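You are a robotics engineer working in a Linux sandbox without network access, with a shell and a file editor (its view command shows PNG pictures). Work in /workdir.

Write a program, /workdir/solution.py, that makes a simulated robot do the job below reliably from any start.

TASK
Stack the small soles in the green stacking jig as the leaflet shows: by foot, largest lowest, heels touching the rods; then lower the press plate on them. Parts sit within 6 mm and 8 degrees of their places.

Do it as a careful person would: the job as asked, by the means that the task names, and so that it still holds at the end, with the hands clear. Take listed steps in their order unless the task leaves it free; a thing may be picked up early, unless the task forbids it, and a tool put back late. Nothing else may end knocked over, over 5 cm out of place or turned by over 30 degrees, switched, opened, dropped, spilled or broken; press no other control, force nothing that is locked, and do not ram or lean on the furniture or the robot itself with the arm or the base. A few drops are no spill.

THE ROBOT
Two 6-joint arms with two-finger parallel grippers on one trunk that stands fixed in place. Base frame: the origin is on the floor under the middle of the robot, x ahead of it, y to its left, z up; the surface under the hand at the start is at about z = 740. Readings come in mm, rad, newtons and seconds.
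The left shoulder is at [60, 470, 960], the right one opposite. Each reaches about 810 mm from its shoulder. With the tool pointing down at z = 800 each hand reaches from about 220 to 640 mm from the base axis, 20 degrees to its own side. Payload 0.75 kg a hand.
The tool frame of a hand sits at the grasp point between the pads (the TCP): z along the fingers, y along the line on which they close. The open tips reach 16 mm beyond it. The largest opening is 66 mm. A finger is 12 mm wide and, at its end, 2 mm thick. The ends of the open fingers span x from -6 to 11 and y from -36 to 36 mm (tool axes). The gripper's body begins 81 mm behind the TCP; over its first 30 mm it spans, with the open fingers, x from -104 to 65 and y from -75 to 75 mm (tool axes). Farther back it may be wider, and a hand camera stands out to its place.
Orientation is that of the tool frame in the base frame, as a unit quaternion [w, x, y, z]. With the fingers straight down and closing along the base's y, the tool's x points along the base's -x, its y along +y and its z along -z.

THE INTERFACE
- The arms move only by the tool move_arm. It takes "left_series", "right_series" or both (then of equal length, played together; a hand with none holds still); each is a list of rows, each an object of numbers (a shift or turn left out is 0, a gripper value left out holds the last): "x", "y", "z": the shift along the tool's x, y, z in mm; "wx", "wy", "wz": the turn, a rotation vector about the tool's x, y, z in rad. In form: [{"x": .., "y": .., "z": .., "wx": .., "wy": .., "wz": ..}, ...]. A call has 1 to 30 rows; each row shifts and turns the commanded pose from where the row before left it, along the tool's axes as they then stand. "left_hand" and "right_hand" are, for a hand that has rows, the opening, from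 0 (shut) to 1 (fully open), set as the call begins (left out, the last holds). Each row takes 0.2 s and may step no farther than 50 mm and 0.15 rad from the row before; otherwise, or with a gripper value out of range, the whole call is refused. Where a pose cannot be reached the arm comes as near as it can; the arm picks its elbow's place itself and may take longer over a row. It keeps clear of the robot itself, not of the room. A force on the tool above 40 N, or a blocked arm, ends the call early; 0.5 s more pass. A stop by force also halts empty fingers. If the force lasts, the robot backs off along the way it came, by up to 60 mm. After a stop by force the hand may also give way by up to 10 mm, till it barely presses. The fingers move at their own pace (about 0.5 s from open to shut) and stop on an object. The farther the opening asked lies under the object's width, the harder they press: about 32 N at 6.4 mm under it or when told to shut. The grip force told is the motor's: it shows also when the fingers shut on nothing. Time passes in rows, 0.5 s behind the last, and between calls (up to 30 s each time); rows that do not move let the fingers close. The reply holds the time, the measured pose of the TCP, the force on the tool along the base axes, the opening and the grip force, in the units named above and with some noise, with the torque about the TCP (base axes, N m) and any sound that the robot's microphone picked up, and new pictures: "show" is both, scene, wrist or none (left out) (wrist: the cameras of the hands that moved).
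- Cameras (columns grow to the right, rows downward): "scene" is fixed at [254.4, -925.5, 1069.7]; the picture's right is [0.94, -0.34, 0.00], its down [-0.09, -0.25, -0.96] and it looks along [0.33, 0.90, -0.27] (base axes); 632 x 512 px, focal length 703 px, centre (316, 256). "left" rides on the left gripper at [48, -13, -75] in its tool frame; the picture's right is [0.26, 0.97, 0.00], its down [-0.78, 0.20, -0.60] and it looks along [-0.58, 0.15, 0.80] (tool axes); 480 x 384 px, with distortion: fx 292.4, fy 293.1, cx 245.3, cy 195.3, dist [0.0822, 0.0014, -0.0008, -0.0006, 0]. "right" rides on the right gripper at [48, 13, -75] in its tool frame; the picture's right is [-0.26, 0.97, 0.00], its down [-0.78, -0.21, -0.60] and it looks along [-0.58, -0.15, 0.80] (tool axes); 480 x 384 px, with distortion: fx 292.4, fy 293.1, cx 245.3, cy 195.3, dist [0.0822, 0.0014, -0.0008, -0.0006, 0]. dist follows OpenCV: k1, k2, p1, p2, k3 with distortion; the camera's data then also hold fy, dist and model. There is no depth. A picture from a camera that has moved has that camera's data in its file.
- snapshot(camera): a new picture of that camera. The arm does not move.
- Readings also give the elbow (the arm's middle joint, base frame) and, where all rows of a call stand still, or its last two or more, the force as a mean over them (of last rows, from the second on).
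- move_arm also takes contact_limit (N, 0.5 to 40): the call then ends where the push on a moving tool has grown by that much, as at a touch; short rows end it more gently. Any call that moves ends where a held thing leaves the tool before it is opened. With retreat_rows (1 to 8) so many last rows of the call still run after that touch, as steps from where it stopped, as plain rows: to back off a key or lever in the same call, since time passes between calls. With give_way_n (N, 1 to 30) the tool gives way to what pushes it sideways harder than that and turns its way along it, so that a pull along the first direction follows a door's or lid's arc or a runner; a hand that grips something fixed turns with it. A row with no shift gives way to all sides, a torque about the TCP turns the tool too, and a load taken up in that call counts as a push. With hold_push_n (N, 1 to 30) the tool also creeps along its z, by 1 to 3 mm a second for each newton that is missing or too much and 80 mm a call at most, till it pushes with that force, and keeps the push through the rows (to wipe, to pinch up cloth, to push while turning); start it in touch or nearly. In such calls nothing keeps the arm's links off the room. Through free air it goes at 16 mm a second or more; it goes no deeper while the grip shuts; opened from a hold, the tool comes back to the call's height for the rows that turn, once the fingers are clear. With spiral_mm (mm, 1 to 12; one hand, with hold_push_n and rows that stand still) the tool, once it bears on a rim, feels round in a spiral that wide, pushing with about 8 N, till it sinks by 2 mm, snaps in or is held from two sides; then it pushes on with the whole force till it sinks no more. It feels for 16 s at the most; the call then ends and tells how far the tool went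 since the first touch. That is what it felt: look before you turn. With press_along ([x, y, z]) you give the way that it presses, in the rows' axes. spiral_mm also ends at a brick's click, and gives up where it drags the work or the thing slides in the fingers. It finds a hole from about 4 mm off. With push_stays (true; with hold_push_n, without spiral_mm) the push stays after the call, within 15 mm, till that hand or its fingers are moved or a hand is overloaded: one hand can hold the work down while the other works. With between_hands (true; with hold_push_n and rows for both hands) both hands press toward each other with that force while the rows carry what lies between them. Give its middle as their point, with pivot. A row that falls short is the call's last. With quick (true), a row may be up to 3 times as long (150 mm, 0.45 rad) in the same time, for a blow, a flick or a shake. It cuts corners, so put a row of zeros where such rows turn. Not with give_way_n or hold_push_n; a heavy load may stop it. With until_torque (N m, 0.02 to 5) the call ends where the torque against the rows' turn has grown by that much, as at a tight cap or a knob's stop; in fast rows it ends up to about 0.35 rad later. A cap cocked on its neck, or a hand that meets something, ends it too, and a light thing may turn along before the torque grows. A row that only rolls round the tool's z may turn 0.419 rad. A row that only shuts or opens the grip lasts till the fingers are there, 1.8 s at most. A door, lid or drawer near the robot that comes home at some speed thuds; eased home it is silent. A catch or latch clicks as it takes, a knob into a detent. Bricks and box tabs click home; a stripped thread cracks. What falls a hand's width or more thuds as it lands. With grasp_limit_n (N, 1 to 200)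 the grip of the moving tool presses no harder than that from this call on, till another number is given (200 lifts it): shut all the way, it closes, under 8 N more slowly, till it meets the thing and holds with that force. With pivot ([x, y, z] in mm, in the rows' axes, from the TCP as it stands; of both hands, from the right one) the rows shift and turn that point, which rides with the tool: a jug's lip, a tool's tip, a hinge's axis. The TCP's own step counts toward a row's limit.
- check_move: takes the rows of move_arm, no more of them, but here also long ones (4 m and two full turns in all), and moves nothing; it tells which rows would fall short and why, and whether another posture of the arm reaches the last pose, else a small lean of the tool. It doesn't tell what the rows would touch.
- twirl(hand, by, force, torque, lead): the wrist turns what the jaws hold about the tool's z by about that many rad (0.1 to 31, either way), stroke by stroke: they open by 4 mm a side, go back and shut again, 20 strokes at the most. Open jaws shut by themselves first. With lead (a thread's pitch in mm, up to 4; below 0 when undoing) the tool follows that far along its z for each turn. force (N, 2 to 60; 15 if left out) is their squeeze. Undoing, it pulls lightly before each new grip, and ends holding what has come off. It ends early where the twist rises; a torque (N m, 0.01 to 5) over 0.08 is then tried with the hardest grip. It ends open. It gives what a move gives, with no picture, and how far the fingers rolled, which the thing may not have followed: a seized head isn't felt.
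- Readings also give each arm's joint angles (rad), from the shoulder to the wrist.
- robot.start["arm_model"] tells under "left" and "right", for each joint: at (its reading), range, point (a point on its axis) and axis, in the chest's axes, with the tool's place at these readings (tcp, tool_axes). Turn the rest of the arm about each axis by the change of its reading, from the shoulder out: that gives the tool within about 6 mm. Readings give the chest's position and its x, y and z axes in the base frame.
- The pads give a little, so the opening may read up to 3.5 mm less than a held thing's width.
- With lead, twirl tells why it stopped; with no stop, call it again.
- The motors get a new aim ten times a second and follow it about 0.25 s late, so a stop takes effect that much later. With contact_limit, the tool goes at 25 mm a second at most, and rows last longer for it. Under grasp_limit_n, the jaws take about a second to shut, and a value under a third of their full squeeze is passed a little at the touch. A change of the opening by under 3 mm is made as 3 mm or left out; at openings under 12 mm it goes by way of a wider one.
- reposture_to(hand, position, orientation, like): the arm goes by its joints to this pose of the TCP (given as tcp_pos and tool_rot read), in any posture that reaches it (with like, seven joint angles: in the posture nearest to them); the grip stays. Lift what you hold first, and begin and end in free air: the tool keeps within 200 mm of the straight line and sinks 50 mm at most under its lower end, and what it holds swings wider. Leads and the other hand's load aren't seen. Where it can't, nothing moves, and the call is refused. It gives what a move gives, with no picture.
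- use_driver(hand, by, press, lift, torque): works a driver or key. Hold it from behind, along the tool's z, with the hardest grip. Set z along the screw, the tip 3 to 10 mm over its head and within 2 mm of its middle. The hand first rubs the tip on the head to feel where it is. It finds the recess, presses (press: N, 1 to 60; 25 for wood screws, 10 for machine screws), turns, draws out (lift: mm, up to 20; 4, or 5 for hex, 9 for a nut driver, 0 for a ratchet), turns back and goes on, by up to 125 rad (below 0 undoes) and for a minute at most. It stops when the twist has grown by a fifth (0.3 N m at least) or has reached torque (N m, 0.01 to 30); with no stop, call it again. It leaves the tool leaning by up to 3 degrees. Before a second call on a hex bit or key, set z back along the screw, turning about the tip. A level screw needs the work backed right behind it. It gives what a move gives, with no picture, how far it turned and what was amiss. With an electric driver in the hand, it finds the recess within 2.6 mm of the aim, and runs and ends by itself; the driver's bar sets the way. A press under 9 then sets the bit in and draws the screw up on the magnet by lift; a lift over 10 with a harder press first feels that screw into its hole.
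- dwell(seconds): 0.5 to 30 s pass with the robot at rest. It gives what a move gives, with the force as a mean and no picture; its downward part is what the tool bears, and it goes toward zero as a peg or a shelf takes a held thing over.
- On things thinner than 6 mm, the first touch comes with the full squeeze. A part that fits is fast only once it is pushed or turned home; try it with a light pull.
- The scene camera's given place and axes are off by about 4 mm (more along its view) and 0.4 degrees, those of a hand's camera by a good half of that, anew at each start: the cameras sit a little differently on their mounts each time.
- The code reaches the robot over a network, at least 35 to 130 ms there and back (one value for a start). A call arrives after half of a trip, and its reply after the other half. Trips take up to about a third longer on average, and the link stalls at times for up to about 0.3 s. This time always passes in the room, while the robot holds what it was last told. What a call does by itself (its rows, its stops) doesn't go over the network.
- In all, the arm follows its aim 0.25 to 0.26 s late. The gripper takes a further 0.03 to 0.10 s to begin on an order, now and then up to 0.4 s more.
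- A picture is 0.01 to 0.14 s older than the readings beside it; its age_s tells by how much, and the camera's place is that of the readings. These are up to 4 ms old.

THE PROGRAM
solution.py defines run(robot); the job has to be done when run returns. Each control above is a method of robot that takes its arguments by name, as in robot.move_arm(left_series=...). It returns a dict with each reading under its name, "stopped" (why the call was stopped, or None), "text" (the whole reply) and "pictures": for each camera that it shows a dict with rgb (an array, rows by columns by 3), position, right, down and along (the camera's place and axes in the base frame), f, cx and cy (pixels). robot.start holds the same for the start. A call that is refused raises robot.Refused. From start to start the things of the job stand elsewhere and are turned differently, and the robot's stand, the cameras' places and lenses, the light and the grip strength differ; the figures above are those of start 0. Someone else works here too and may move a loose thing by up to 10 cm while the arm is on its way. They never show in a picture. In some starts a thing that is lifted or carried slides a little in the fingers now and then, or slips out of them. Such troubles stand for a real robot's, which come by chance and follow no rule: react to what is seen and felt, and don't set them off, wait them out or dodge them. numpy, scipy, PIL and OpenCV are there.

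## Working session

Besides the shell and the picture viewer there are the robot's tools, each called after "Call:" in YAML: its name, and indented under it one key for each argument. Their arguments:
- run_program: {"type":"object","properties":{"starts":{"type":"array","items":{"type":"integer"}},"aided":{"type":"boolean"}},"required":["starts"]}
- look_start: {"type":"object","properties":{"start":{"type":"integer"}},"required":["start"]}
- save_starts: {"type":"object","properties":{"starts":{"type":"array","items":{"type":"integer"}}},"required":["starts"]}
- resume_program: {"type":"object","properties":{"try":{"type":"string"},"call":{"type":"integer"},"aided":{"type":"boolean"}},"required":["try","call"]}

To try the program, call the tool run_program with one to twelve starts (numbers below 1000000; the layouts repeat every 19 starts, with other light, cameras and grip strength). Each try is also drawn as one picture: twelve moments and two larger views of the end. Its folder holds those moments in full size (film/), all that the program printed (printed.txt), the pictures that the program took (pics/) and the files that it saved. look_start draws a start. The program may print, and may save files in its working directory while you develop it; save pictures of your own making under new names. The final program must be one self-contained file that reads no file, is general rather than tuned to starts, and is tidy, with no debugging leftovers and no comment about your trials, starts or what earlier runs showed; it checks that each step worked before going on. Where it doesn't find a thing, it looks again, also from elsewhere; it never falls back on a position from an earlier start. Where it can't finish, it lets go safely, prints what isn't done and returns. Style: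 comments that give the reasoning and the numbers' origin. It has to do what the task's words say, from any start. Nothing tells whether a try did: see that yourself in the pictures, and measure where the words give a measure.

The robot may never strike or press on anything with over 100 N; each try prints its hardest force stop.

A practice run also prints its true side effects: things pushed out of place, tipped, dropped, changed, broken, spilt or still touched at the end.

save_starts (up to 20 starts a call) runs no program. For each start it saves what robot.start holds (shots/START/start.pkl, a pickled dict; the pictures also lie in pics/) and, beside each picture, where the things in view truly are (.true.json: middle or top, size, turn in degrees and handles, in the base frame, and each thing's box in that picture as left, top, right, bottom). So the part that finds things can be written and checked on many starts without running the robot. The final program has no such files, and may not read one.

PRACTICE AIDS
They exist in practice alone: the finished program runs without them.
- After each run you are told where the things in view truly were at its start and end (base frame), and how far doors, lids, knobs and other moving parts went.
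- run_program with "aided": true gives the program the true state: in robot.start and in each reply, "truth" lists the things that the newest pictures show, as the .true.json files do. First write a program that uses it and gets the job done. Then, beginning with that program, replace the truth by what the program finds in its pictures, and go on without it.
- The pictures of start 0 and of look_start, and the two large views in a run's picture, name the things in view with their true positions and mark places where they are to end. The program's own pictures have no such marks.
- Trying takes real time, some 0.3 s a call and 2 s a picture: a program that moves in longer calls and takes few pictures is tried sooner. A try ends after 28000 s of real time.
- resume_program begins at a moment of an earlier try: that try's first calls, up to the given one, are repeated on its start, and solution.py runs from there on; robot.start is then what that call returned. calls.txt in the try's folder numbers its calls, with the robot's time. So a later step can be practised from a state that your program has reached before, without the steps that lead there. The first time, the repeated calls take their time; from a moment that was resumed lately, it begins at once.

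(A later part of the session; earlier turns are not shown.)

```bash
cd /workdir && cat src/d_arm.py src/e_plan.py
```

```text
# ---------------------------------------------------------------- arms

# Link lengths, shoulder places and joint ranges (less a margin) from robot.start["arm_model"].
UPPER_ARM, FOREARM, HAND = 305.9, 300.0, 199.7
ELBOW_OFFSET = 0.196          # the elbow's reading when the arm is straight
JOINT_LOW = np.array([-2.9, -1.6, 0, -2.9, 0.3, -2.97])
JOINT_HIGH = np.array([2.9, 1.19, 2.8, 2.9, 2.13, 2.97])
REACH = 593.0                 # shoulder to wrist; a straight arm (606) cannot be steered
WRIST_TO_TOOL = np.array([[0.0, 0, 1], [0, 1, 0], [-1, 0, 0]])   # the hand's link runs along x, the tool along z
ROW_KEYS = ("x", "y", "z", "wx", "wy", "wz")
# The angle by which friction holds an unloaded joint back, measured by moving each to and fro.
FRICTION = np.array([2.4, 2.2, 5, 1.6, 4, 2.5]) * 1e-3
# Sigmas of what the calibration finds: the base's turn and shift, the offsets of joints 2 to 6,
# and the camera's tilt and shift on its mount (the task gives 2 to 6 degrees and about 2 mm).
ERROR_SPREAD = np.array([0.6 * DEG, 0.6 * DEG, 6 * DEG, 30, 30, 5] + [0.7 * DEG] * 2 + [3 * DEG] * 3
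                        + [0.25 * DEG] * 2 + [2.0] * 3)
CLOSE = 12.0                  # the leeway of a short move, which in free air misses by 8 mm at the most


class Trouble(Exception):
    """A step went wrong; the robot looks again and goes on from what it finds."""


class Arm:
    """One arm. Poses are true ones in the jig's frame unless they are called read or command.

    Two corrections lie between a wanted pose and the rows: `errors` tell where the tool truly is at
    given readings, and `led` with `trim` tells what to command so that the soft joints get there.
    """

    def __init__(self, robot, side):
        self.robot, self.side = robot, side
        self.sign = 1 if side == "left" else -1
        self.shoulder = np.array([60.0, 470 * self.sign, 960])
        self.reply = robot.start
        self.restart()
        self.lens = View(robot.start["pictures"][side])
        self.mount = inv(self.read()) @ self.lens.pose
        self.lens.pose = np.eye(4)    # in its own frame, it tells what any pose of the camera would show
        self.lens.hide_fingers(inv(self.mount), WIDEST)
        self.rest = pose(DOWN, (280, 420 * self.sign, 1020))   # in the base frame; out of the other arm's way
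        self.set_base(np.eye(4))

    # -- kinematics, in the base frame and with the right arm's signs for both

    def forward(self, q):
        """The tool's pose at these joint angles."""
        turret = rot(q[0] * Z)
        forearm = turret @ rot((q[1] + q[2] - np.pi / 2) * Y)
        hand = forearm @ rot(q[3] * X) @ rot(q[4] * Y) @ rot(q[5] * X)
        upper = turret @ rot((q[1] + ELBOW_OFFSET) * Y)
        return pose(hand @ WRIST_TO_TOOL,
                    self.shoulder + UPPER_ARM * upper[:, 2] + FOREARM * forearm[:, 0] + HAND * hand[:, 0])

    def inverse(self, tools):
        """Joint angles (elbow up) for one pose or many; out of reach, the elbow is straight."""
        wrist = tools[..., :3, 3] - HAND * tools[..., :3, 2] - self.shoulder
        stretch = np.linalg.norm(wrist, axis=-1)
        bend = np.arccos(np.clip((stretch ** 2 - UPPER_ARM ** 2 - FOREARM ** 2) / (2 * UPPER_ARM * FOREARM), -1, 1))
        lift = np.arcsin(wrist[..., 2] / stretch)
        lift = lift + np.arctan2(FOREARM * np.sin(bend), UPPER_ARM + FOREARM * np.cos(bend))
        heading, dip = np.arctan2(wrist[..., 1], wrist[..., 0]), bend - lift
        along = np.stack([np.cos(heading) * np.cos(dip), np.sin(heading) * np.cos(dip), -np.sin(dip)], -1)
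        aside = np.stack([-np.sin(heading), np.cos(heading), 0 * dip], -1)
        m = np.stack([along, aside, np.cross(along, aside)], -2) @ tools[..., :3, :3] @ WRIST_TO_TOOL.T
        return np.stack([heading, np.pi / 2 - lift - ELBOW_OFFSET, bend + ELBOW_OFFSET,
                         np.arctan2(m[..., 1, 0], -m[..., 2, 0]), np.arccos(np.clip(m[..., 0, 0], -1, 1)),
                         np.arctan2(m[..., 0, 1], m[..., 0, 2])], -1)

    # -- calibration

    def set_base(self, base):
        """Begins the calibration anew, from this rough pose of the robot's base in the jig's frame."""
        self.base, self.errors, self.sightings = base, np.zeros(len(ERROR_SPREAD)), []

    def base_pose(self, errors):
        about = pose(position=self.shoulder)
        return self.base @ about @ twist(errors[:6]) @ inv(about)

    def true_pose(self, q, errors):
        return self.base_pose(errors) @ self.forward(q + np.r_[0, errors[6:11]])

    def camera_mount(self, errors):
        return twist(np.r_[errors[11:13], 0, errors[13:]]) @ self.mount

    def calibrate(self, view, camera, information):
        """Adds one measured camera pose and refits the arm's errors to all of them."""
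        # The model itself is good to about 0.3 mm and 0.05 degrees; no view may count for more.
        floor = np.diag([0.05 * DEG] * 3 + [0.3] * 3) ** 2
        covariance = np.linalg.inv(information + np.diag([1.0] * 3 + [1e-6] * 3)) + floor
        self.sightings.append((view.joints, inv(camera), np.linalg.cholesky(np.linalg.inv(covariance)).T))

        def misses(scaled):
            errors = scaled * ERROR_SPREAD
            mount = self.camera_mount(errors)
            return np.concatenate([scaled] + [weight @ untwist(seen @ self.true_pose(q, errors) @ mount)
                                              for q, seen, weight in self.sightings])

        best = least_squares(misses, self.errors / ERROR_SPREAD, loss="soft_l1", f_scale=2, max_nfev=8)
        self.errors = best.x * ERROR_SPREAD
        self.place(view)

    # -- reach

    def joints_for(self, tools):
        """The readings at which the tool truly is at these poses."""
        return self.inverse(inv(self.base_pose(self.errors)) @ tools) - np.r_[0, self.errors[6:11]]

    def to_shoulder(self, tools):
        """From the wrist to the shoulder."""
        return apply(self.base_pose(self.errors), self.shoulder) - tools[..., :3, 3] + HAND * tools[..., :3, 2]

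    def stretch(self, tools):
        """The wrist's distance from the shoulder: the true one or the read one, whichever is more."""
        bend = np.maximum(self.joints_for(tools)[..., 2] - ELBOW_OFFSET, 0)
        return np.maximum(np.linalg.norm(self.to_shoulder(tools), axis=-1),
                          np.sqrt(UPPER_ARM ** 2 + FOREARM ** 2 + 2 * UPPER_ARM * FOREARM * np.cos(bend)))

    def reaches(self, tools, passing=False):
        """Poses that are only passed through need not be met exactly, and may use up the margins."""
        q, slack, give = self.joints_for(tools), 5 * passing, 0.09 * passing
        return (self.stretch(tools) <= REACH + slack) & np.all((q > JOINT_LOW - give) & (q < JOINT_HIGH + give), -1)

    def leaned(self, tool):
        """The pose, leant about its TCP toward the shoulder as far as it takes to reach it."""
        for _ in range(40):
            if self.stretch(tool) <= REACH + 3:
                break
            axis = unit(np.cross(self.to_shoulder(tool), tool[:3, 2]))
            tool = pose(rot(0.7 * DEG * axis) @ tool[:3, :3], tool[:3, 3])
        return tool

    # -- readings

    def read(self):
        """The tool's pose as the motors tell it, in the base frame."""
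        w, *xyz = self.reply[self.side + "_tool_rot"]
        turn = 2 * np.arctan2(np.linalg.norm(xyz), w) * unit(np.array(xyz))
        return pose(rot(turn), self.reply[self.side + "_tcp_pos"])

    def tool(self):
        return self.true_pose(self.inverse(self.read()), self.errors)

    def opening(self):
        return self.reply[self.side + "_opening"]

    def place(self, view):
        """Gives a view the true poses of its tool and its camera."""
        view.tool = self.true_pose(view.joints, self.errors)
        view.pose = view.tool @ self.camera_mount(self.errors)

    def look(self):
        """The camera's given place differs from the TCP's reading by up to 1 mm. The moves go by
        that reading, so the picture is placed by it too."""
        view = View(self.robot.snapshot(camera=self.side)["pictures"][self.side])
        view.joints = self.inverse(self.read())
        self.place(view)
        view.hide_fingers(view.tool, self.opening())
        return view

    # -- motion

    def restart(self):
        """Rows are relative, and where the robot's own aim lies after a stop is not told.

        So the command is counted from the reading, and `trim` learns the difference again.
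        """
        self.command, self.heading = self.read(), np.zeros(6)
        self.trim = self.command @ inv(self.led(self.inverse(self.command)))

    def led(self, q):
        """The pose to command so that the joints come to rest at q, moving the way they do.

        Shoulder and elbow sag by 43 and 28 mrad per metre of lever, and their friction grows by
        about half of that. A tenth of the friction is left out, so as not to overshoot.
        """
        forearm = FOREARM * np.sin(q[1] + q[2])
        sag = np.array([0, 43e-6 * (1.1 * UPPER_ARM * np.sin(q[1] + ELBOW_OFFSET) + forearm), 28e-6 * forearm, 0, 0, 0])
        return self.forward(q - sag + 0.9 * self.heading * (FRICTION + (0, 0.55, 0.4, 0, 0, 0) * np.abs(sag)))

    def steps(self, start, end, pace):
        """Poses from start to end. The wrist, whose reach is a ball, keeps to a straight line
        over the table and the TCP's height changes evenly; the joints choose the way round."""
        qa, qb = self.joints_for(start), self.joints_for(end)
        wrists = [p[:3, 3] - HAND * p[:3, 2] for p in (start, end)]
        turn = max(abs(qb[5] - qb[0] - qa[5] + qa[0]), np.linalg.norm(rotvec(inv(start) @ end)))
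        # A turn counts by a lever of 280 mm, which keeps it near a row's 0.15 rad at the fastest pace.
        count = int(max(np.linalg.norm(end[:3, 3] - start[:3, 3]), 280 * turn) / pace) + 1
        poses = []
        for t in np.arange(1, count) / count:
            rotation = self.true_pose(qa + t * (qb - qa), self.errors)[:3, :3]
            position = (1 - t) * wrists[0] + t * wrists[1] + HAND * rotation[:, 2]
            position[2] = (1 - t) * start[2, 3] + t * end[2, 3]
            poses.append(self.leaned(pose(rotation, position)))
        return poses + [end]

    def play(self, commands, **options):
        """Plays commanded poses, within the limits of 50 mm and 0.15 rad a row and 30 rows a call."""
        poses = [self.command]
        for command in commands:
            start, row = poses[-1], untwist(inv(poses[-1]) @ command)
            count = int(max(np.linalg.norm(row[:3]) / 0.148, np.linalg.norm(row[3:]) / 49)) + 1
            poses += [start @ twist(row * k / count) for k in range(1, count)] + [command]
        for first in range(0, len(poses) - 1, 30):
            part = poses[first:first + 31]
            rows = [dict(zip(ROW_KEYS, map(float, np.roll(untwist(inv(a) @ b), 3)))) for a, b in zip(part, part[1:])]
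            try:
                self.reply = self.robot.move_arm(**{self.side + "_series": rows}, **options)
            except self.robot.Refused as refusal:
                raise Trouble(f"the {self.side} arm's move was refused: {refusal}") from refusal
            self.command = part[-1]
            if self.reply["stopped"]:
                self.restart()
                raise Trouble(f"the {self.side} arm stopped: {self.reply['stopped']}")

    def move(self, *targets, pace=30, leeway=25, learn=True):
        """Moves through the targets, `pace` mm a row, and has to end within `leeway` mm of the last.

        In free air, most of what is still missing then goes into the trim for the moves that follow.
        """
        at, joints, commands = self.tool(), self.inverse(self.read()), []
        for target in targets:
            for at in self.steps(at, target, pace):
                q = self.joints_for(at)
                turning = np.abs(q - joints) > 0.0015     # less is within the readings' noise
                self.heading = np.where(turning, np.sign(q - joints), self.heading)
                joints = np.where(turning, q, joints)
                commands.append(self.trim @ self.led(q))
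        self.play(commands + commands[-1:])
        miss = untwist(inv(self.read()) @ self.forward(q))
        if np.linalg.norm(miss[3:]) > leeway:
            raise Trouble(f"the {self.side} arm did not get where it was sent")
        if learn:
            self.trim = self.trim @ self.read() @ twist(0.8 * miss) @ inv(self.read())

    def miss(self, target):
        """How far points 40 mm before and behind the TCP are from their target; height counts half."""
        points = np.array([[40.0, 0, 10], [-40, 0, 10]])
        return np.linalg.norm((apply(self.tool(), points) - apply(target, points)) * [1, 1, 0.5], axis=1).max()

    def descend(self, targets):
        """A joint that turns back sticks at first, which throws the hand aside by up to 4 mm. So an
        exact place is reached from well above, in short moves of which each corrects the one before."""
        for target in targets:
            self.move(target, pace=5, leeway=CLOSE)

    def grip(self, opening, rows=6):
        """Six rows and the half second after them cover the fingers' delay and their whole travel.

        The lead for friction is taken back first; under it, the joints would creep on meanwhile.
        """
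        if self.heading.any():
            self.heading = np.zeros(6)
            self.play([self.trim @ self.led(self.inverse(self.read()))])
        self.play([self.command] * rows, **{self.side + "_hand": float(opening / WIDEST)})


# ---------------------------------------------------------------- planning

# Obstacles are clouds of points. The jig: the rods' skins and the base's upper edge.
JIG_BODY = np.concatenate(
    [rod + ROD_RADIUS * circle(6) + z * Z for rod in RODS for z in np.linspace(2, ROD_TOP, 13)]
    + [[[x, y, 0] for x in np.linspace(-1, 1, 15) * JIG_HALF[0] for y in (-JIG_HALF[1], JIG_HALF[1])],
       [[x, y, 0] for x in (-JIG_HALF[0], JIG_HALF[0]) for y in np.linspace(-1, 1, 15) * JIG_HALF[1]]])
# The leaflet stands 30 mm behind the jig and leans back by half its height.
LEAFLET = np.array([[LEAFLET_FOOT + up / 2, y, TABLE + up] for up in range(10, 271, 20)
                    for y in range(-LEAFLET_HALF, LEAFLET_HALF + 1, 20)])
FLOOR = 2.0                   # nothing that is not modelled (boards, the plate's block) is higher
RETREAT = np.array([[3.0, 0, 15], [8, 0, 35], [8, 0, 60]])   # the hand's way up from a stack, off the rods
# A part is put down to change hands or grip on the strip of table between the jig and the robot,
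# which both arms reach. These are that strip's corners, and the poses that are tried on it.
SHELF = np.array([[TABLE_FRONT + 13, -165], [-JIG_HALF[0] - 11, 165]])
RELAYS = [flat_pose(x, y, TABLE, yaw * DEG) for x in (-192, -174, -156) for y in range(-75, 76, 15)
          for yaw in range(0, 360, 15)]


def box_distance(*beyond):
    """Distance to a box from how far a point lies beyond each pair of its faces; below 0 inside."""
    beyond = np.stack(beyond)
    return np.linalg.norm(np.maximum(beyond, 0), axis=0) + np.minimum(beyond.max(0), 0)


def in_frames(frames, points):
    """The points as seen from each of the frames."""
    return (points - frames[..., None, :3, 3]) @ frames[..., :3, :3]


def hand_clearance(arm, tools, opening, obstacles):
    """The least distance from the hand to the obstacle points, for each pose. The hand's shape
    is the task's figures, refined from pictures that one hand took of the other."""
    tcps = np.reshape(tools, (-1, 4, 4))[:, :3, 3]
    near = np.all((obstacles > tcps.min(0) - (200, 200, 50)) & (obstacles < tcps.max(0) + 200), axis=1)
    x, y, z = np.moveaxis(in_frames(tools, np.r_[obstacles[near], [1e4 * Z]]).astype(np.float32), -1, 0)
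    flare, wide = np.clip((TIP - z) / 61, 0, 1), np.abs(y)
    half = 1 + 11 * flare
    fingers = box_distance(np.abs(x) - 6 - 20 * flare, np.abs(wide - np.reshape(opening, (-1, 1)) / 2 - half) - half,
                           np.abs(z + 30) - 46)
    rails = box_distance(np.abs(x + 1.5) - 23.5, wide - 76, np.abs(z + 90) - 15)
    body = box_distance(np.abs(x + 15) - 55, wide - 45, np.abs(z + 180) - 72)
    camera = box_distance(np.abs(x - 44) - 22, np.abs(y + 13 * arm.sign) - 14, np.abs(z + 90) - 22)
    # The housing opposite the camera is tilted by 25 degrees.
    across, out = 0.906 * (x + 82.5) - 0.423 * (z + 104.6), 0.423 * (x + 82.5) + 0.906 * (z + 104.6)
    housing = box_distance(np.abs(across) - 23, wide - 24, np.abs(out + 20) - 22)
    return np.minimum.reduce([fingers, rails, body, camera, housing]).min(-1)


def load_clearance(thing, poses, obstacles):
    """The least distance from the thing's box to the obstacle points or the table, for each pose."""
    local = np.abs(in_frames(poses, obstacles) - thing.half * Z) - thing.half
    lowest = (poses[:, None, 2, :3] * thing.outline).sum(-1).min(1) + poses[:, 2, 3]
    return np.minimum(box_distance(*np.moveaxis(local, -1, 0)).min(-1), lowest - FLOOR)


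def route(arm, start, goal, obstacles, load=None, held=None):
    """Waypoints from start to goal: up, across and down, as low as there is room.

    A load that slips then has little way to fall. `held` is the load's pose in the tool's frame.
    """
    travel = goal[:3, 3] - start[:3, 3]
    aside = unit(np.cross(Z, travel))
    low = max(start[2, 3], goal[2, 3], 60)
    options = [(rise, swerve) for rise in (0, 15, 35, 60, 90, 130, 170)
               for swerve in (0, 70, -70, 140, -140, 200, -200)]
    best = (-np.inf, None)
    for rise, swerve in sorted(options, key=lambda option: 4 * option[0] + abs(option[1]) * (1 if load else 9)):
        stops = [arm.leaned(shifted(end, (low + rise - end[2, 3]) * Z)) for end in (start, goal)]
        if swerve:
            between = arm.steps(*stops, 20)
            stops.insert(1, arm.leaned(shifted(between[(len(between) - 1) // 2], swerve * aside)))
        tools = np.array(stops[:1] + [tool for a, b in zip(stops, stops[1:]) for tool in arm.steps(a, b, 15)])
        if not arm.reaches(tools, passing=True).all():
            continue
        room = hand_clearance(arm, tools, arm.opening(), obstacles).min()
        if load:
            carried = tools @ held
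            room = min(room, load_clearance(load, carried, obstacles).min())
            # Should it slip, it has to land on the table.
            if carried[:, 0, 3].min() < min(TABLE_FRONT + 35, carried[[0, -1], 0, 3].min() - 5):
                room = min(room, 6)
        # A long move is followed within some 8 mm, and the arm hangs 11 mm lower on its way up.
        if room >= 14:
            return stops + [goal]
        best = max(best, (room, stops + [goal]), key=lambda found: found[0])
    if best[0] < 5:
        raise Trouble(f"the {arm.side} arm has no free way")
    return best[1]


def viewpoint(arm, points, distance, obstacles, avoid, slant):
    """The tool pose that best shows these points from that distance, `slant` degrees off the vertical.

    Each per cent of them that is hidden costs as much as 9 degrees off that slant. Postures near the
    present one are preferred, and those near the joint angles in `avoid` are shunned.
    """
    middle, mount = points.mean(0), arm.camera_mount(arm.errors)
    axis = unit(np.cross(Z, apply(arm.base, arm.shoulder) - middle))
    tools = []
    for lean in (0, 12, 24, 36):
        for yaw in range(0, 360, 20):
            rotation = rot(lean * DEG * axis) @ rot(yaw * DEG * Z) @ DOWN
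            # The free part of the picture: ahead of the fingers and between them.
            for ahead in (0.18, 0.35, 0.6):
                ray = rotation @ unit(np.array([-ahead, -mount[1, 3] / distance, 1]))
                tools.append(pose(rotation, middle - distance * ray - rotation @ mount[:3, 3]))
    tools = np.array(tools)
    tools = tools[arm.reaches(tools) & (tools[:, 2, 3] > 50)]
    if len(tools):
        tools = tools[hand_clearance(arm, tools, WIDEST, obstacles) > 25]
    if not len(tools):
        raise Trouble(f"the {arm.side} arm finds no place to look from")
    cameras, joints = tools @ mount, arm.joints_for(tools)
    seen = arm.lens.sees(arm.lens.project(in_frames(cameras, points))).mean(1)
    slants = np.arccos(unit(cameras[:, :3, 3] - middle)[:, 2]) / DEG
    cost = -100 * seen + ((slants - slant) / 9) ** 2 + 4 * np.abs(joints - arm.joints_for(arm.tool())).max(1)
    for earlier in avoid:
        cost += 40 * np.exp(-np.sum(((joints - earlier) / (0.3, 0.3, 0.6, 0.3, 0.3, 1)) ** 2, axis=1))
    return tools[cost.argmin()]


def rolled(thing, spot, roll, rise=0.85):
    """The thing at that spot, rolled about its length and raised so that it stands on one edge."""
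    middle = pose(position=thing.half * Z)
    return shifted(spot, rise * thing.half[1] * abs(np.sin(roll)) * Z) @ middle @ pose(rot(roll * X)) @ inv(middle)


def rate(arm, thing, grasps, spot, obstacles=None, holding=False):
    """For each grasp, the cost of having the thing at that spot, and the roll that this takes.

    A sole can only be leant freely about the line on which the fingers close. Where that does not
    bring it within reach, the hand also rolls a little, and the sole drops flat as it is let go.
    The cost grows with that roll, over the last 18 mm of reach, and with less than 8 mm of room for
    the hand. With `holding`, the thing is in the hand already, so it is judged more leniently.
    """
    in_hand = np.array([grasp.tool for grasp in grasps])
    costs, rolls, tools = np.full(len(grasps), np.inf), np.zeros(len(grasps)), spot @ in_hand
    for roll in range(-thing.most_roll, thing.most_roll + 1, 1 if holding else 3):
        trial = rolled(thing, spot, roll * DEG) @ in_hand
        cost = (roll / 1.5) ** 2 + np.maximum((arm.stretch(trial) - 575) / 10, 0) ** 2
        better = arm.reaches(trial) & (cost < costs)
        costs[better], rolls[better], tools[better] = cost[better], roll * DEG, trial[better]
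    live = np.flatnonzero(np.isfinite(costs))
    if obstacles is not None and len(live):
        beside = obstacles[apply(inv(spot), obstacles)[:, 2] > 4]
        # Open, the fingers pass outside the rods; shut on a sole, they are in line with them.
        wide, shut = np.transpose([(grasps[k].opening, grasps[k].shut) for k in live])
        ways = [(shut, (-3, 0, 0)), (wide, (-3, 0, 0))] + [(wide, shift) for shift in RETREAT]
        room = np.min([hand_clearance(arm, pose(position=shift) @ tools[live], opening, beside)
                       for opening, shift in ways], axis=0)
        # A load that has slid a little need not be taken anew: the 3 mm more are for the hand's misses.
        costs[live] += np.where(room > (-2.5 if holding else 0.5), np.maximum(8 - room, 0) ** 2 / 3, np.inf)
    return costs, rolls


def free_spots(thing, obstacles, vacated):
    """Where the thing can be put down with 8 mm to spare, each with a cost for crowding: for things
    within 25 mm, and for reaching out toward the boards at the shelf's ends."""
    def on_shelf(spot):
        outline = apply(spot, thing.outline)[:, :2]
        return np.all((outline >= SHELF[0]) & (outline <= SHELF[1]))

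    for spot in vacated + list(filter(on_shelf, RELAYS)):
        room = box_distance(*(np.abs(apply(inv(spot), obstacles)) - thing.half).T[:2]).min()
        if room > 8:
            yield spot, max(25 - room, 0) / 4 + np.clip(np.abs(apply(spot, thing.outline)[:, 1]).max() - 110, 0, 55) / 6


def plan(thing, arms, obstacles, vacated, aside):
    """The next carry for a thing: arm, grasp, roll at the pick, and where to put it.

    Straight to its place if one grasp serves for both ends; else to the table, turned so that the
    better arm can take it on from there. With `aside` it is only cleared out of the way.
    None if no grasp serves.
    """
    own = np.array([grasp.cost for grasp in thing.grasps])
    picks = {arm: rate(arm, thing, thing.grasps, thing.pose, obstacles) for arm in arms}
    first = {arm: own + picks[arm][0] for arm in arms}
    last = {arm: own + rate(arm, thing, thing.grasps, thing.goal, obstacles)[0] for arm in arms}

    def cheapest(costs):
        arm = min(arms, key=lambda arm: costs[arm].min())
        return costs[arm].min(), arm, costs[arm].argmin()

    def by_way_of(spot, near):
        there = {arm: rate(arm, thing, thing.grasps, spot, near)[0] for arm in arms}
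        cost, arm, index = cheapest({arm: first[arm] + there[arm] for arm in arms})
        onward = cheapest({arm: last[arm] + there[arm] for arm in arms})[0]
        # What is only cleared away had better not fill the shelf.
        return cost + (30 * (abs(spot[1, 3]) < SHELF[1, 1]) if aside else min(onward, 200)), arm, index

    best = (*cheapest({arm: first[arm] + last[arm] - own for arm in arms}), thing.goal)
    if aside or best[0] > 15:
        # Reach alone is quick to judge; only the most promising spots are checked for room.
        spots = sorted(free_spots(thing, obstacles, vacated), key=lambda found: by_way_of(found[0], None)[0] + found[1])
        options = [] if aside else [best]
        for spot, crowding in spots[:8]:
            cost, arm, index = by_way_of(spot, obstacles)
            options.append((cost + crowding + 12, arm, index, spot))
        best = min(options, key=lambda option: option[0], default=(np.inf,) * 4)
    cost, arm, index, spot = best
    return (arm, thing.grasps[index], picks[arm][1][index], spot) if np.isfinite(cost) else None
```

Call:
run_program:
  starts: [134,135,136,137,138,139,140,31415,271828,577215,662607,981001]

```text
start 134: the program ran to its end; ended at 971 s after 603 calls; force stops 0; side effects: none; picture: runs/051_start134/film.png
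truly, at the start (base frame, mm): red-dot right sole middle [517.0, 396.0, 758.0], turned -87.0 degrees; yellow-dot left sole middle [530.0, 305.0, 758.0], turned -94.0 degrees; green-dot right sole middle [512.0, 218.0, 758.0], turned -92.0 degrees; blue-dot left sole middle [408.0, 315.0, 758.0], turned -4.0 degrees; green-dot left sole middle [425.0, -194.0, 758.0], turned 82.0 degrees; yellow-dot right sole middle [523.0, -280.0, 758.0], turned -76.0 degrees; red-dot left sole middle [525.0, -371.0, 758.0], turned -84.0 degrees; blue-dot right sole middle [340.0, 265.0, 758.0], turned 179.0 degrees; press plate middle [320.0, -385.0, 767.0], turned 97.0 degrees; press plate board middle [454.0, -290.0, 748.0], turned -81.0 degrees; stacking jig middle [490.0, 20.0, 796.0], turned -90.0 degrees; sole board middle [460.0, 305.0, 744.0], turned -90.0 degrees
truly, at the end (base frame, mm): red-dot right sole middle [482.0, -33.0, 782.0], turned -91.0 degrees; yellow-dot left sole middle [465.0, 72.0, 820.0], turned -93.0 degrees; green-dot right sole middle [490.0, -32.0, 763.0], turned -90.0 degrees; blue-dot left sole middle [475.0, 71.0, 801.0], turned -93.0 degrees; green-dot left sole middle [488.0, 72.0, 763.0], turned -91.0 degrees; yellow-dot right sole middle [465.0, -33.0, 820.0], turned -89.0 degrees; red-dot left sole middle [482.0, 72.0, 782.0], turned -91.0 degrees; blue-dot right sole middle [473.0, -33.0, 801.0], turned -90.0 degrees; press plate middle [435.0, 20.0, 847.0], turned -90.0 degrees; sole board middle [460.0, 305.0, 744.0], turned -90.0 degrees; press plate board middle [454.0, -290.0, 748.0], turned -81.0 degrees
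The soles are stacked and the press plate lies on them.

start 135: the program ran to its end; ended at 869 s after 553 calls; force stops 0; side effects: none; picture: runs/051_start135/film.png
truly, at the start (base frame, mm): red-dot right sole middle [512.0, 355.0, 758.0], turned -86.0 degrees; yellow-dot left sole middle [571.0, 278.0, 758.0], turned -88.0 degrees; green-dot right sole middle [510.0, 177.0, 758.0], turned -91.0 degrees; blue-dot left sole middle [404.0, 273.0, 758.0], turned -3.0 degrees; green-dot left sole middle [549.0, -203.0, 758.0], turned -91.0 degrees; yellow-dot right sole middle [520.0, -320.0, 758.0], turned -85.0 degrees; red-dot left sole middle [508.0, -410.0, 758.0], turned -93.0 degrees; blue-dot right sole middle [309.0, 215.0, 758.0], turned -166.0 degrees; press plate middle [373.0, -265.0, 773.0], turned 72.0 degrees; press plate board middle [450.0, -320.0, 748.0], turned -90.0 degrees; stacking jig middle [490.0, -30.0, 796.0], turned -90.0 degrees; sole board middle [455.0, 264.0, 744.0], turned -89.0 degrees; stacking leaflet middle [758.0, -87.0, 873.0], turned -92.0 degrees
truly, at the end (base frame, mm): red-dot right sole middle [481.0, -84.0, 782.0], turned -89.0 degrees; yellow-dot left sole middle [464.0, 23.0, 820.0], turned -91.0 degrees; green-dot right sole middle [488.0, -84.0, 763.0], turned -90.0 degrees; blue-dot left sole middle [475.0, 22.0, 801.0], turned -91.0 degrees; green-dot left sole middle [490.0, 23.0, 763.0], turned -90.0 degrees; yellow-dot right sole middle [465.0, -83.0, 820.0], turned -89.0 degrees; red-dot left sole middle [481.0, 24.0, 782.0], turned -90.0 degrees; blue-dot right sole middle [475.0, -83.0, 801.0], turned -90.0 degrees; press plate middle [436.0, -29.0, 847.0], turned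 -90.0 degrees; press plate board middle [450.0, -320.0, 748.0], turned -90.0 degrees; sole board middle [455.0, 264.0, 744.0], turned -89.0 degrees
The soles are stacked and the press plate lies on them.

start 136: the program ran to its end; ended at 935 s after 569 calls; force stops 0; side effects: none; picture: runs/051_start136/film.png
truly, at the start (base frame, mm): red-dot right sole middle [545.0, 453.0, 758.0], turned -8.0 degrees; yellow-dot left sole middle [570.0, 310.0, 758.0], turned -94.0 degrees; green-dot right sole middle [552.0, 223.0, 758.0], turned -92.0 degrees; blue-dot left sole middle [448.0, 320.0, 758.0], turned -4.0 degrees; green-dot left sole middle [552.0, -183.0, 758.0], turned -89.0 degrees; yellow-dot right sole middle [568.0, -271.0, 758.0], turned -86.0 degrees; red-dot left sole middle [555.0, -361.0, 758.0], turned -94.0 degrees; blue-dot right sole middle [380.0, 270.0, 758.0], turned 179.0 degrees; press plate middle [388.0, -245.0, 773.0], turned -101.0 degrees; stacking jig middle [540.0, 20.0, 796.0], turned -90.0 degrees; sole board middle [500.0, 310.0, 744.0], turned -90.0 degrees; press plate board middle [498.0, -270.0, 748.0], turned -91.0 degrees
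truly, at the end (base frame, mm): red-dot right sole middle [531.0, -34.0, 782.0], turned -90.0 degrees; yellow-dot left sole middle [514.0, 72.0, 820.0], turned -92.0 degrees; green-dot right sole middle [538.0, -33.0, 763.0], turned -89.0 degrees; blue-dot left sole middle [524.0, 75.0, 801.0], turned -89.0 degrees; green-dot left sole middle [542.0, 75.0, 763.0], turned -92.0 degrees; yellow-dot right sole middle [515.0, -33.0, 820.0], turned -90.0 degrees; red-dot left sole middle [531.0, 74.0, 782.0], turned -90.0 degrees; blue-dot right sole middle [524.0, -33.0, 801.0], turned -90.0 degrees; press plate middle [485.0, 20.0, 847.0], turned -90.0 degrees; press plate board middle [498.0, -270.0, 748.0], turned -91.0 degrees; sole board middle [500.0, 310.0, 744.0], turned -90.0 degrees
The soles are stacked and the press plate lies on them.

start 137: the program ran to its end; ended at 999 s after 614 calls; force stops 0; side effects: none; picture: runs/051_start137/film.png
truly, at the start (base frame, mm): red-dot right sole middle [531.0, 331.0, 758.0], turned 49.0 degrees; yellow-dot left sole middle [520.0, 210.0, 758.0], turned -94.0 degrees; green-dot right sole middle [502.0, 122.0, 758.0], turned -92.0 degrees; blue-dot left sole middle [398.0, 220.0, 758.0], turned -4.0 degrees; green-dot left sole middle [519.0, -271.0, 758.0], turned -90.0 degrees; yellow-dot right sole middle [533.0, -360.0, 758.0], turned -87.0 degrees; red-dot left sole middle [534.0, -486.0, 758.0], turned 72.0 degrees; blue-dot right sole middle [330.0, 170.0, 758.0], turned 179.0 degrees; press plate middle [303.0, -339.0, 765.0], turned 88.0 degrees; press plate board middle [463.0, -357.0, 748.0], turned -92.0 degrees; sole board middle [450.0, 210.0, 744.0], turned -90.0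 degrees; stacking jig middle [490.0, -80.0, 796.0], turned -90.0 degrees; stacking leaflet middle [758.0, -138.0, 873.0], turned -97.0 degrees
truly, at the end (base frame, mm): red-dot right sole middle [481.0, -133.0, 782.0], turned -90.0 degrees; yellow-dot left sole middle [464.0, -28.0, 820.0], turned -92.0 degrees; green-dot right sole middle [488.0, -133.0, 763.0], turned -90.0 degrees; blue-dot left sole middle [473.0, -26.0, 801.0], turned -89.0 degrees; green-dot left sole middle [489.0, -28.0, 763.0], turned -91.0 degrees; yellow-dot right sole middle [465.0, -133.0, 820.0], turned -89.0 degrees; red-dot left sole middle [481.0, -27.0, 782.0], turned -90.0 degrees; blue-dot right sole middle [473.0, -134.0, 801.0], turned -90.0 degrees; press plate middle [434.0, -81.0, 847.0], turned -90.0 degrees; press plate board middle [463.0, -357.0, 748.0], turned -92.0 degrees; sole board middle [450.0, 210.0, 744.0], turned -90.0 degrees
the blue-dot left sole cannot be put there as it is held
the blue-dot left sole cannot be put there as it is held
The soles are stacked and the press plate lies on them.

start 138: the program ran to its end; ended at 1194 s after 780 calls; force stops 0; side effects: none; picture: runs/051_start138/film.png
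truly, at the start (base frame, mm): red-dot right sole middle [563.0, 402.0, 758.0], turned -88.0 degrees; yellow-dot left sole middle [573.0, 311.0, 758.0], turned -95.0 degrees; green-dot right sole middle [553.0, 224.0, 758.0], turned -93.0 degrees; blue-dot left sole middle [452.0, 324.0, 758.0], turned -5.0 degrees; green-dot left sole middle [559.0, -178.0, 758.0], turned -94.0 degrees; yellow-dot right sole middle [568.0, -266.0, 758.0], turned -91.0 degrees; red-dot left sole middle [547.0, -355.0, 758.0], turned -99.0 degrees; blue-dot right sole middle [383.0, 275.0, 758.0], turned 178.0 degrees; press plate middle [388.0, -310.0, 772.0], turned 99.0 degrees; sole board middle [503.0, 313.0, 744.0], turned -91.0 degrees; stacking jig middle [540.0, 20.0, 796.0], turned -90.0 degrees; press plate board middle [498.0, -260.0, 748.0], turned -96.0 degrees
truly, at the end (base frame, mm): red-dot right sole middle [531.0, -35.0, 782.0], turned -91.0 degrees; yellow-dot left sole middle [516.0, 73.0, 820.0], turned -90.0 degrees; green-dot right sole middle [539.0, -36.0, 763.0], turned -92.0 degrees; blue-dot left sole middle [524.0, 74.0, 801.0], turned -90.0 degrees; green-dot left sole middle [539.0, 76.0, 763.0], turned -88.0 degrees; yellow-dot right sole middle [516.0, -32.0, 820.0], turned -89.0 degrees; red-dot left sole middle [532.0, 72.0, 782.0], turned -91.0 degrees; blue-dot right sole middle [525.0, -33.0, 801.0], turned -90.0 degrees; press plate middle [486.0, 21.0, 847.0], turned -90.0 degrees; sole board middle [503.0, 313.0, 744.0], turned -91.0 degrees; press plate board middle [498.0, -260.0, 748.0], turned -96.0 degrees
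The soles are stacked and the press plate lies on them.

start 139: the program ran to its end; ended at 1062 s after 664 calls; force stops 0; side effects: none; picture: runs/051_start139/film.png
truly, at the start (base frame, mm): red-dot right sole middle [558.0, 401.0, 758.0], turned -87.0 degrees; yellow-dot left sole middle [570.0, 310.0, 758.0], turned -94.0 degrees; green-dot right sole middle [552.0, 223.0, 758.0], turned -92.0 degrees; blue-dot left sole middle [448.0, 320.0, 758.0], turned -4.0 degrees; green-dot left sole middle [554.0, -168.0, 758.0], turned -87.0 degrees; yellow-dot right sole middle [574.0, -255.0, 758.0], turned -84.0 degrees; red-dot left sole middle [590.0, -366.0, 758.0], turned 124.0 degrees; blue-dot right sole middle [380.0, 270.0, 758.0], turned 179.0 degrees; press plate middle [403.0, -258.0, 773.0], turned -89.0 degrees; press plate board middle [504.0, -257.0, 748.0], turned -89.0 degrees; stacking jig middle [540.0, 20.0, 796.0], turned -90.0 degrees; sole board middle [500.0, 310.0, 744.0], turned -90.0 degrees
truly, at the end (base frame, mm): red-dot right sole middle [532.0, -32.0, 782.0], turned -90.0 degrees; yellow-dot left sole middle [517.0, 72.0, 820.0], turned -91.0 degrees; green-dot right sole middle [541.0, -35.0, 763.0], turned -89.0 degrees; blue-dot left sole middle [525.0, 73.0, 801.0], turned -93.0 degrees; green-dot left sole middle [540.0, 72.0, 763.0], turned -91.0 degrees; yellow-dot right sole middle [517.0, -33.0, 820.0], turned -90.0 degrees; red-dot left sole middle [533.0, 75.0, 782.0], turned -88.0 degrees; blue-dot right sole middle [523.0, -33.0, 801.0], turned -89.0 degrees; press plate middle [485.0, 21.0, 847.0], turned -90.0 degrees; sole board middle [500.0, 310.0, 744.0], turned -90.0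 degrees; press plate board middle [504.0, -257.0, 748.0], turned -89.0 degrees
The soles are stacked and the press plate lies on them.

start 140: the program ran to its end; ended at 939 s after 584 calls; force stops 0; side effects: none; picture: runs/051_start140/film.png
truly, at the start (base frame, mm): red-dot right sole middle [508.0, 401.0, 758.0], turned -87.0 degrees; yellow-dot left sole middle [520.0, 310.0, 758.0], turned -94.0 degrees; green-dot right sole middle [502.0, 223.0, 758.0], turned -92.0 degrees; blue-dot left sole middle [398.0, 320.0, 758.0], turned -4.0 degrees; green-dot left sole middle [506.0, -178.0, 758.0], turned 89.0 degrees; yellow-dot right sole middle [527.0, -296.0, 758.0], turned -81.0 degrees; red-dot left sole middle [522.0, -388.0, 758.0], turned -89.0 degrees; blue-dot right sole middle [330.0, 270.0, 758.0], turned 179.0 degrees; press plate middle [348.0, -329.0, 773.0], turned -76.0 degrees; stacking jig middle [490.0, 20.0, 796.0], turned -90.0 degrees; press plate board middle [457.0, -302.0, 748.0], turned -86.0 degrees; sole board middle [450.0, 310.0, 744.0], turned -90.0 degrees; stacking leaflet middle [744.0, 51.0, 873.0], turned -87.0 degrees
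truly, at the end (base frame, mm): red-dot right sole middle [483.0, -31.0, 782.0], turned -89.0 degrees; yellow-dot left sole middle [464.0, 75.0, 820.0], turned -88.0 degrees; green-dot right sole middle [489.0, -31.0, 763.0], turned -89.0 degrees; blue-dot left sole middle [473.0, 74.0, 801.0], turned -90.0 degrees; green-dot left sole middle [488.0, 74.0, 763.0], turned -90.0 degrees; yellow-dot right sole middle [465.0, -33.0, 820.0], turned -89.0 degrees; red-dot left sole middle [481.0, 74.0, 782.0], turned -89.0 degrees; blue-dot right sole middle [475.0, -35.0, 801.0], turned -90.0 degrees; press plate middle [436.0, 21.0, 847.0], turned -90.0 degrees; sole board middle [450.0, 310.0, 744.0], turned -90.0 degrees; press plate board middle [457.0, -302.0, 748.0], turned -86.0 degrees
the red-dot right sole cannot be put there as it is held
The soles are stacked and the press plate lies on them.

start 31415: the program ran to its end; ended at 812 s after 499 calls; force stops 0; side effects: none; picture: runs/051_start31415/film.png
truly, at the start (base frame, mm): red-dot right sole middle [415.0, 542.0, 758.0], turned 86.0 degrees; yellow-dot left sole middle [489.0, 419.0, 758.0], turned 111.0 degrees; green-dot right sole middle [452.0, 322.0, 758.0], turned -92.0 degrees; blue-dot left sole middle [348.0, 420.0, 758.0], turned -4.0 degrees; green-dot left sole middle [462.0, -87.0, 758.0], turned -83.0 degrees; yellow-dot right sole middle [487.0, -172.0, 758.0], turned -80.0 degrees; red-dot left sole middle [483.0, -264.0, 758.0], turned -88.0 degrees; blue-dot right sole middle [280.0, 370.0, 758.0], turned 179.0 degrees; press plate middle [318.0, -187.0, 773.0], turned -85.0 degrees; press plate board middle [417.0, -179.0, 748.0], turned -85.0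 degrees; stacking jig middle [440.0, 120.0, 796.0], turned -90.0 degrees; sole board middle [400.0, 410.0, 744.0], turned -90.0 degrees; stacking leaflet middle [705.0, 136.0, 873.0], turned -88.0 degrees
truly, at the end (base frame, mm): red-dot right sole middle [433.0, 69.0, 782.0], turned -90.0 degrees; yellow-dot left sole middle [414.0, 173.0, 820.0], turned -90.0 degrees; green-dot right sole middle [439.0, 67.0, 763.0], turned -90.0 degrees; blue-dot left sole middle [424.0, 172.0, 801.0], turned -91.0 degrees; green-dot left sole middle [440.0, 175.0, 763.0], turned -90.0 degrees; yellow-dot right sole middle [416.0, 67.0, 820.0], turned -89.0 degrees; red-dot left sole middle [432.0, 172.0, 782.0], turned -91.0 degrees; blue-dot right sole middle [426.0, 68.0, 801.0], turned -89.0 degrees; press plate middle [386.0, 121.0, 847.0], turned -90.0 degrees; sole board middle [400.0, 410.0, 744.0], turned -90.0 degrees; press plate board middle [417.0, -179.0, 748.0], turned -85.0 degrees; stacking jig middle [440.0, 120.0, 796.0], turned -90.0 degrees
the blue-dot left sole is no longer where it was
The soles are stacked and the press plate lies on them.

start 271828: the program ran to its end; ended at 849 s after 535 calls; force stops 0; side effects: none; picture: runs/051_start271828/film.png
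truly, at the start (base frame, mm): red-dot right sole middle [508.0, 351.0, 758.0], turned -87.0 degrees; yellow-dot left sole middle [520.0, 260.0, 758.0], turned -94.0 degrees; green-dot right sole middle [502.0, 173.0, 758.0], turned -92.0 degrees; blue-dot left sole middle [398.0, 270.0, 758.0], turned -4.0 degrees; green-dot left sole middle [512.0, -216.0, 758.0], turned 87.0 degrees; yellow-dot right sole middle [522.0, -318.0, 758.0], turned -83.0 degrees; red-dot left sole middle [509.0, -439.0, 758.0], turned -104.0 degrees; blue-dot right sole middle [330.0, 220.0, 758.0], turned 179.0 degrees; press plate middle [351.0, -323.0, 773.0], turned -88.0 degrees; press plate board middle [452.0, -320.0, 748.0], turned -88.0 degrees; stacking jig middle [490.0, -30.0, 796.0], turned -90.0 degrees; sole board middle [450.0, 260.0, 744.0], turned -90.0 degrees
truly, at the end (base frame, mm): red-dot right sole middle [481.0, -83.0, 782.0], turned -89.0 degrees; yellow-dot left sole middle [465.0, 24.0, 820.0], turned -90.0 degrees; green-dot right sole middle [489.0, -82.0, 763.0], turned -89.0 degrees; blue-dot left sole middle [474.0, 24.0, 801.0], turned -89.0 degrees; green-dot left sole middle [492.0, 23.0, 763.0], turned -89.0 degrees; yellow-dot right sole middle [464.0, -83.0, 820.0], turned -89.0 degrees; red-dot left sole middle [483.0, 21.0, 782.0], turned -91.0 degrees; blue-dot right sole middle [476.0, -81.0, 801.0], turned -90.0 degrees; press plate middle [436.0, -29.0, 847.0], turned -90.0 degrees; press plate board middle [452.0, -320.0, 748.0], turned -88.0 degrees; sole board middle [450.0, 260.0, 744.0], turned -90.0 degrees
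The soles are stacked and the press plate lies on them.

start 577215: the program ran to its end; ended at 871 s after 565 calls; force stops 0; side effects: none; picture: runs/051_start577215/film.png
truly, at the start (base frame, mm): red-dot right sole middle [508.0, 351.0, 758.0], turned -87.0 degrees; yellow-dot left sole middle [520.0, 260.0, 758.0], turned -94.0 degrees; green-dot right sole middle [502.0, 173.0, 758.0], turned -92.0 degrees; blue-dot left sole middle [398.0, 270.0, 758.0], turned -4.0 degrees; green-dot left sole middle [512.0, -216.0, 758.0], turned 87.0 degrees; yellow-dot right sole middle [522.0, -318.0, 758.0], turned -83.0 degrees; red-dot left sole middle [509.0, -439.0, 758.0], turned -104.0 degrees; blue-dot right sole middle [330.0, 220.0, 758.0], turned 179.0 degrees; press plate middle [351.0, -323.0, 773.0], turned -88.0 degrees; press plate board middle [452.0, -320.0, 748.0], turned -88.0 degrees; stacking jig middle [490.0, -30.0, 796.0], turned -90.0 degrees; sole board middle [450.0, 260.0, 744.0], turned -90.0 degrees
truly, at the end (base frame, mm): red-dot right sole middle [481.0, -82.0, 782.0], turned -88.0 degrees; yellow-dot left sole middle [467.0, 25.0, 820.0], turned -90.0 degrees; green-dot right sole middle [488.0, -81.0, 763.0], turned -88.0 degrees; blue-dot left sole middle [474.0, 23.0, 801.0], turned -92.0 degrees; green-dot left sole middle [489.0, 25.0, 763.0], turned -89.0 degrees; yellow-dot right sole middle [464.0, -83.0, 820.0], turned -89.0 degrees; red-dot left sole middle [481.0, 25.0, 782.0], turned -89.0 degrees; blue-dot right sole middle [473.0, -82.0, 801.0], turned -88.0 degrees; press plate middle [435.0, -31.0, 847.0], turned -90.0 degrees; press plate board middle [452.0, -320.0, 748.0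], turned -88.0 degrees; sole board middle [450.0, 260.0, 744.0], turned -90.0 degrees
The soles are stacked and the press plate lies on them.

start 662607: the program ran to its end; ended at 1015 s after 632 calls; force stops 0; side effects: none; picture: runs/051_start662607/film.png
truly, at the start (base frame, mm): red-dot right sole middle [517.0, 395.0, 758.0], turned -87.0 degrees; yellow-dot left sole middle [530.0, 305.0, 758.0], turned -94.0 degrees; green-dot right sole middle [512.0, 217.0, 758.0], turned -92.0 degrees; blue-dot left sole middle [408.0, 315.0, 758.0], turned -4.0 degrees; green-dot left sole middle [425.0, -194.0, 758.0], turned 82.0 degrees; yellow-dot right sole middle [523.0, -280.0, 758.0], turned -76.0 degrees; red-dot left sole middle [525.0, -371.0, 758.0], turned -84.0 degrees; blue-dot right sole middle [340.0, 264.0, 758.0], turned 179.0 degrees; press plate middle [320.0, -385.0, 767.0], turned 97.0 degrees; stacking jig middle [490.0, 20.0, 796.0], turned -90.0 degrees; press plate board middle [454.0, -291.0, 748.0], turned -81.0 degrees; sole board middle [460.0, 305.0, 744.0], turned -90.0 degrees
truly, at the end (base frame, mm): red-dot right sole middle [481.0, -34.0, 782.0], turned -90.0 degrees; yellow-dot left sole middle [464.0, 74.0, 820.0], turned -90.0 degrees; green-dot right sole middle [490.0, -33.0, 763.0], turned -90.0 degrees; blue-dot left sole middle [473.0, 73.0, 801.0], turned -90.0 degrees; green-dot left sole middle [489.0, 73.0, 763.0], turned -90.0 degrees; yellow-dot right sole middle [464.0, -33.0, 820.0], turned -89.0 degrees; red-dot left sole middle [483.0, 75.0, 782.0], turned -89.0 degrees; blue-dot right sole middle [474.0, -33.0, 801.0], turned -90.0 degrees; press plate middle [436.0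, 21.0, 847.0], turned -90.0 degrees; press plate board middle [454.0, -291.0, 748.0], turned -81.0 degrees; sole board middle [460.0, 305.0, 744.0], turned -90.0 degrees
the blue-dot right sole cannot be put there as it is held
The soles are stacked and the press plate lies on them.

start 981001: the program ran to its end; ended at 780 s after 500 calls; force stops 0; side effects: none; picture: runs/051_start981001/film.png
truly, at the start (base frame, mm): red-dot right sole middle [468.0, 508.0, 758.0], turned -84.0 degrees; yellow-dot left sole middle [485.0, 418.0, 758.0], turned -91.0 degrees; green-dot right sole middle [473.0, 330.0, 758.0], turned -89.0 degrees; blue-dot left sole middle [363.0, 421.0, 758.0], turned -1.0 degrees; green-dot left sole middle [465.0, -99.0, 758.0], turned 90.0 degrees; yellow-dot right sole middle [468.0, -200.0, 758.0], turned -90.0 degrees; red-dot left sole middle [449.0, -289.0, 758.0], turned -98.0 degrees; blue-dot right sole middle [298.0, 367.0, 758.0], turned -178.0 degrees; press plate middle [299.0, -185.0, 773.0], turned -95.0 degrees; press plate board middle [398.0, -194.0, 748.0], turned -95.0 degrees; sole board middle [416.0, 414.0, 744.0], turned -87.0 degrees; stacking jig middle [440.0, 120.0, 796.0], turned -90.0 degrees; stacking leaflet middle [709.0, 124.0, 873.0], turned -90.0 degrees
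truly, at the end (base frame, mm): red-dot right sole middle [431.0, 66.0, 782.0], turned -91.0 degrees; yellow-dot left sole middle [415.0, 172.0, 820.0], turned -92.0 degrees; green-dot right sole middle [438.0, 67.0, 763.0], turned -90.0 degrees; blue-dot left sole middle [424.0, 173.0, 801.0], turned -90.0 degrees; green-dot left sole middle [438.0, 172.0, 763.0], turned -91.0 degrees; yellow-dot right sole middle [414.0, 66.0, 820.0], turned -90.0 degrees; red-dot left sole middle [431.0, 173.0, 782.0], turned -90.0 degrees; blue-dot right sole middle [423.0, 66.0, 801.0], turned -91.0 degrees; press plate middle [386.0, 120.0, 847.0], turned -90.0 degrees; sole board middle [416.0, 414.0, 744.0], turned -87.0 degrees; press plate board middle [398.0, -194.0, 748.0], turned -95.0 degrees; stacking jig middle [440.0, 120.0, 796.0], turned -90.0 degrees
the blue-dot right sole is no longer where it was
The soles are stacked and the press plate lies on them.
```

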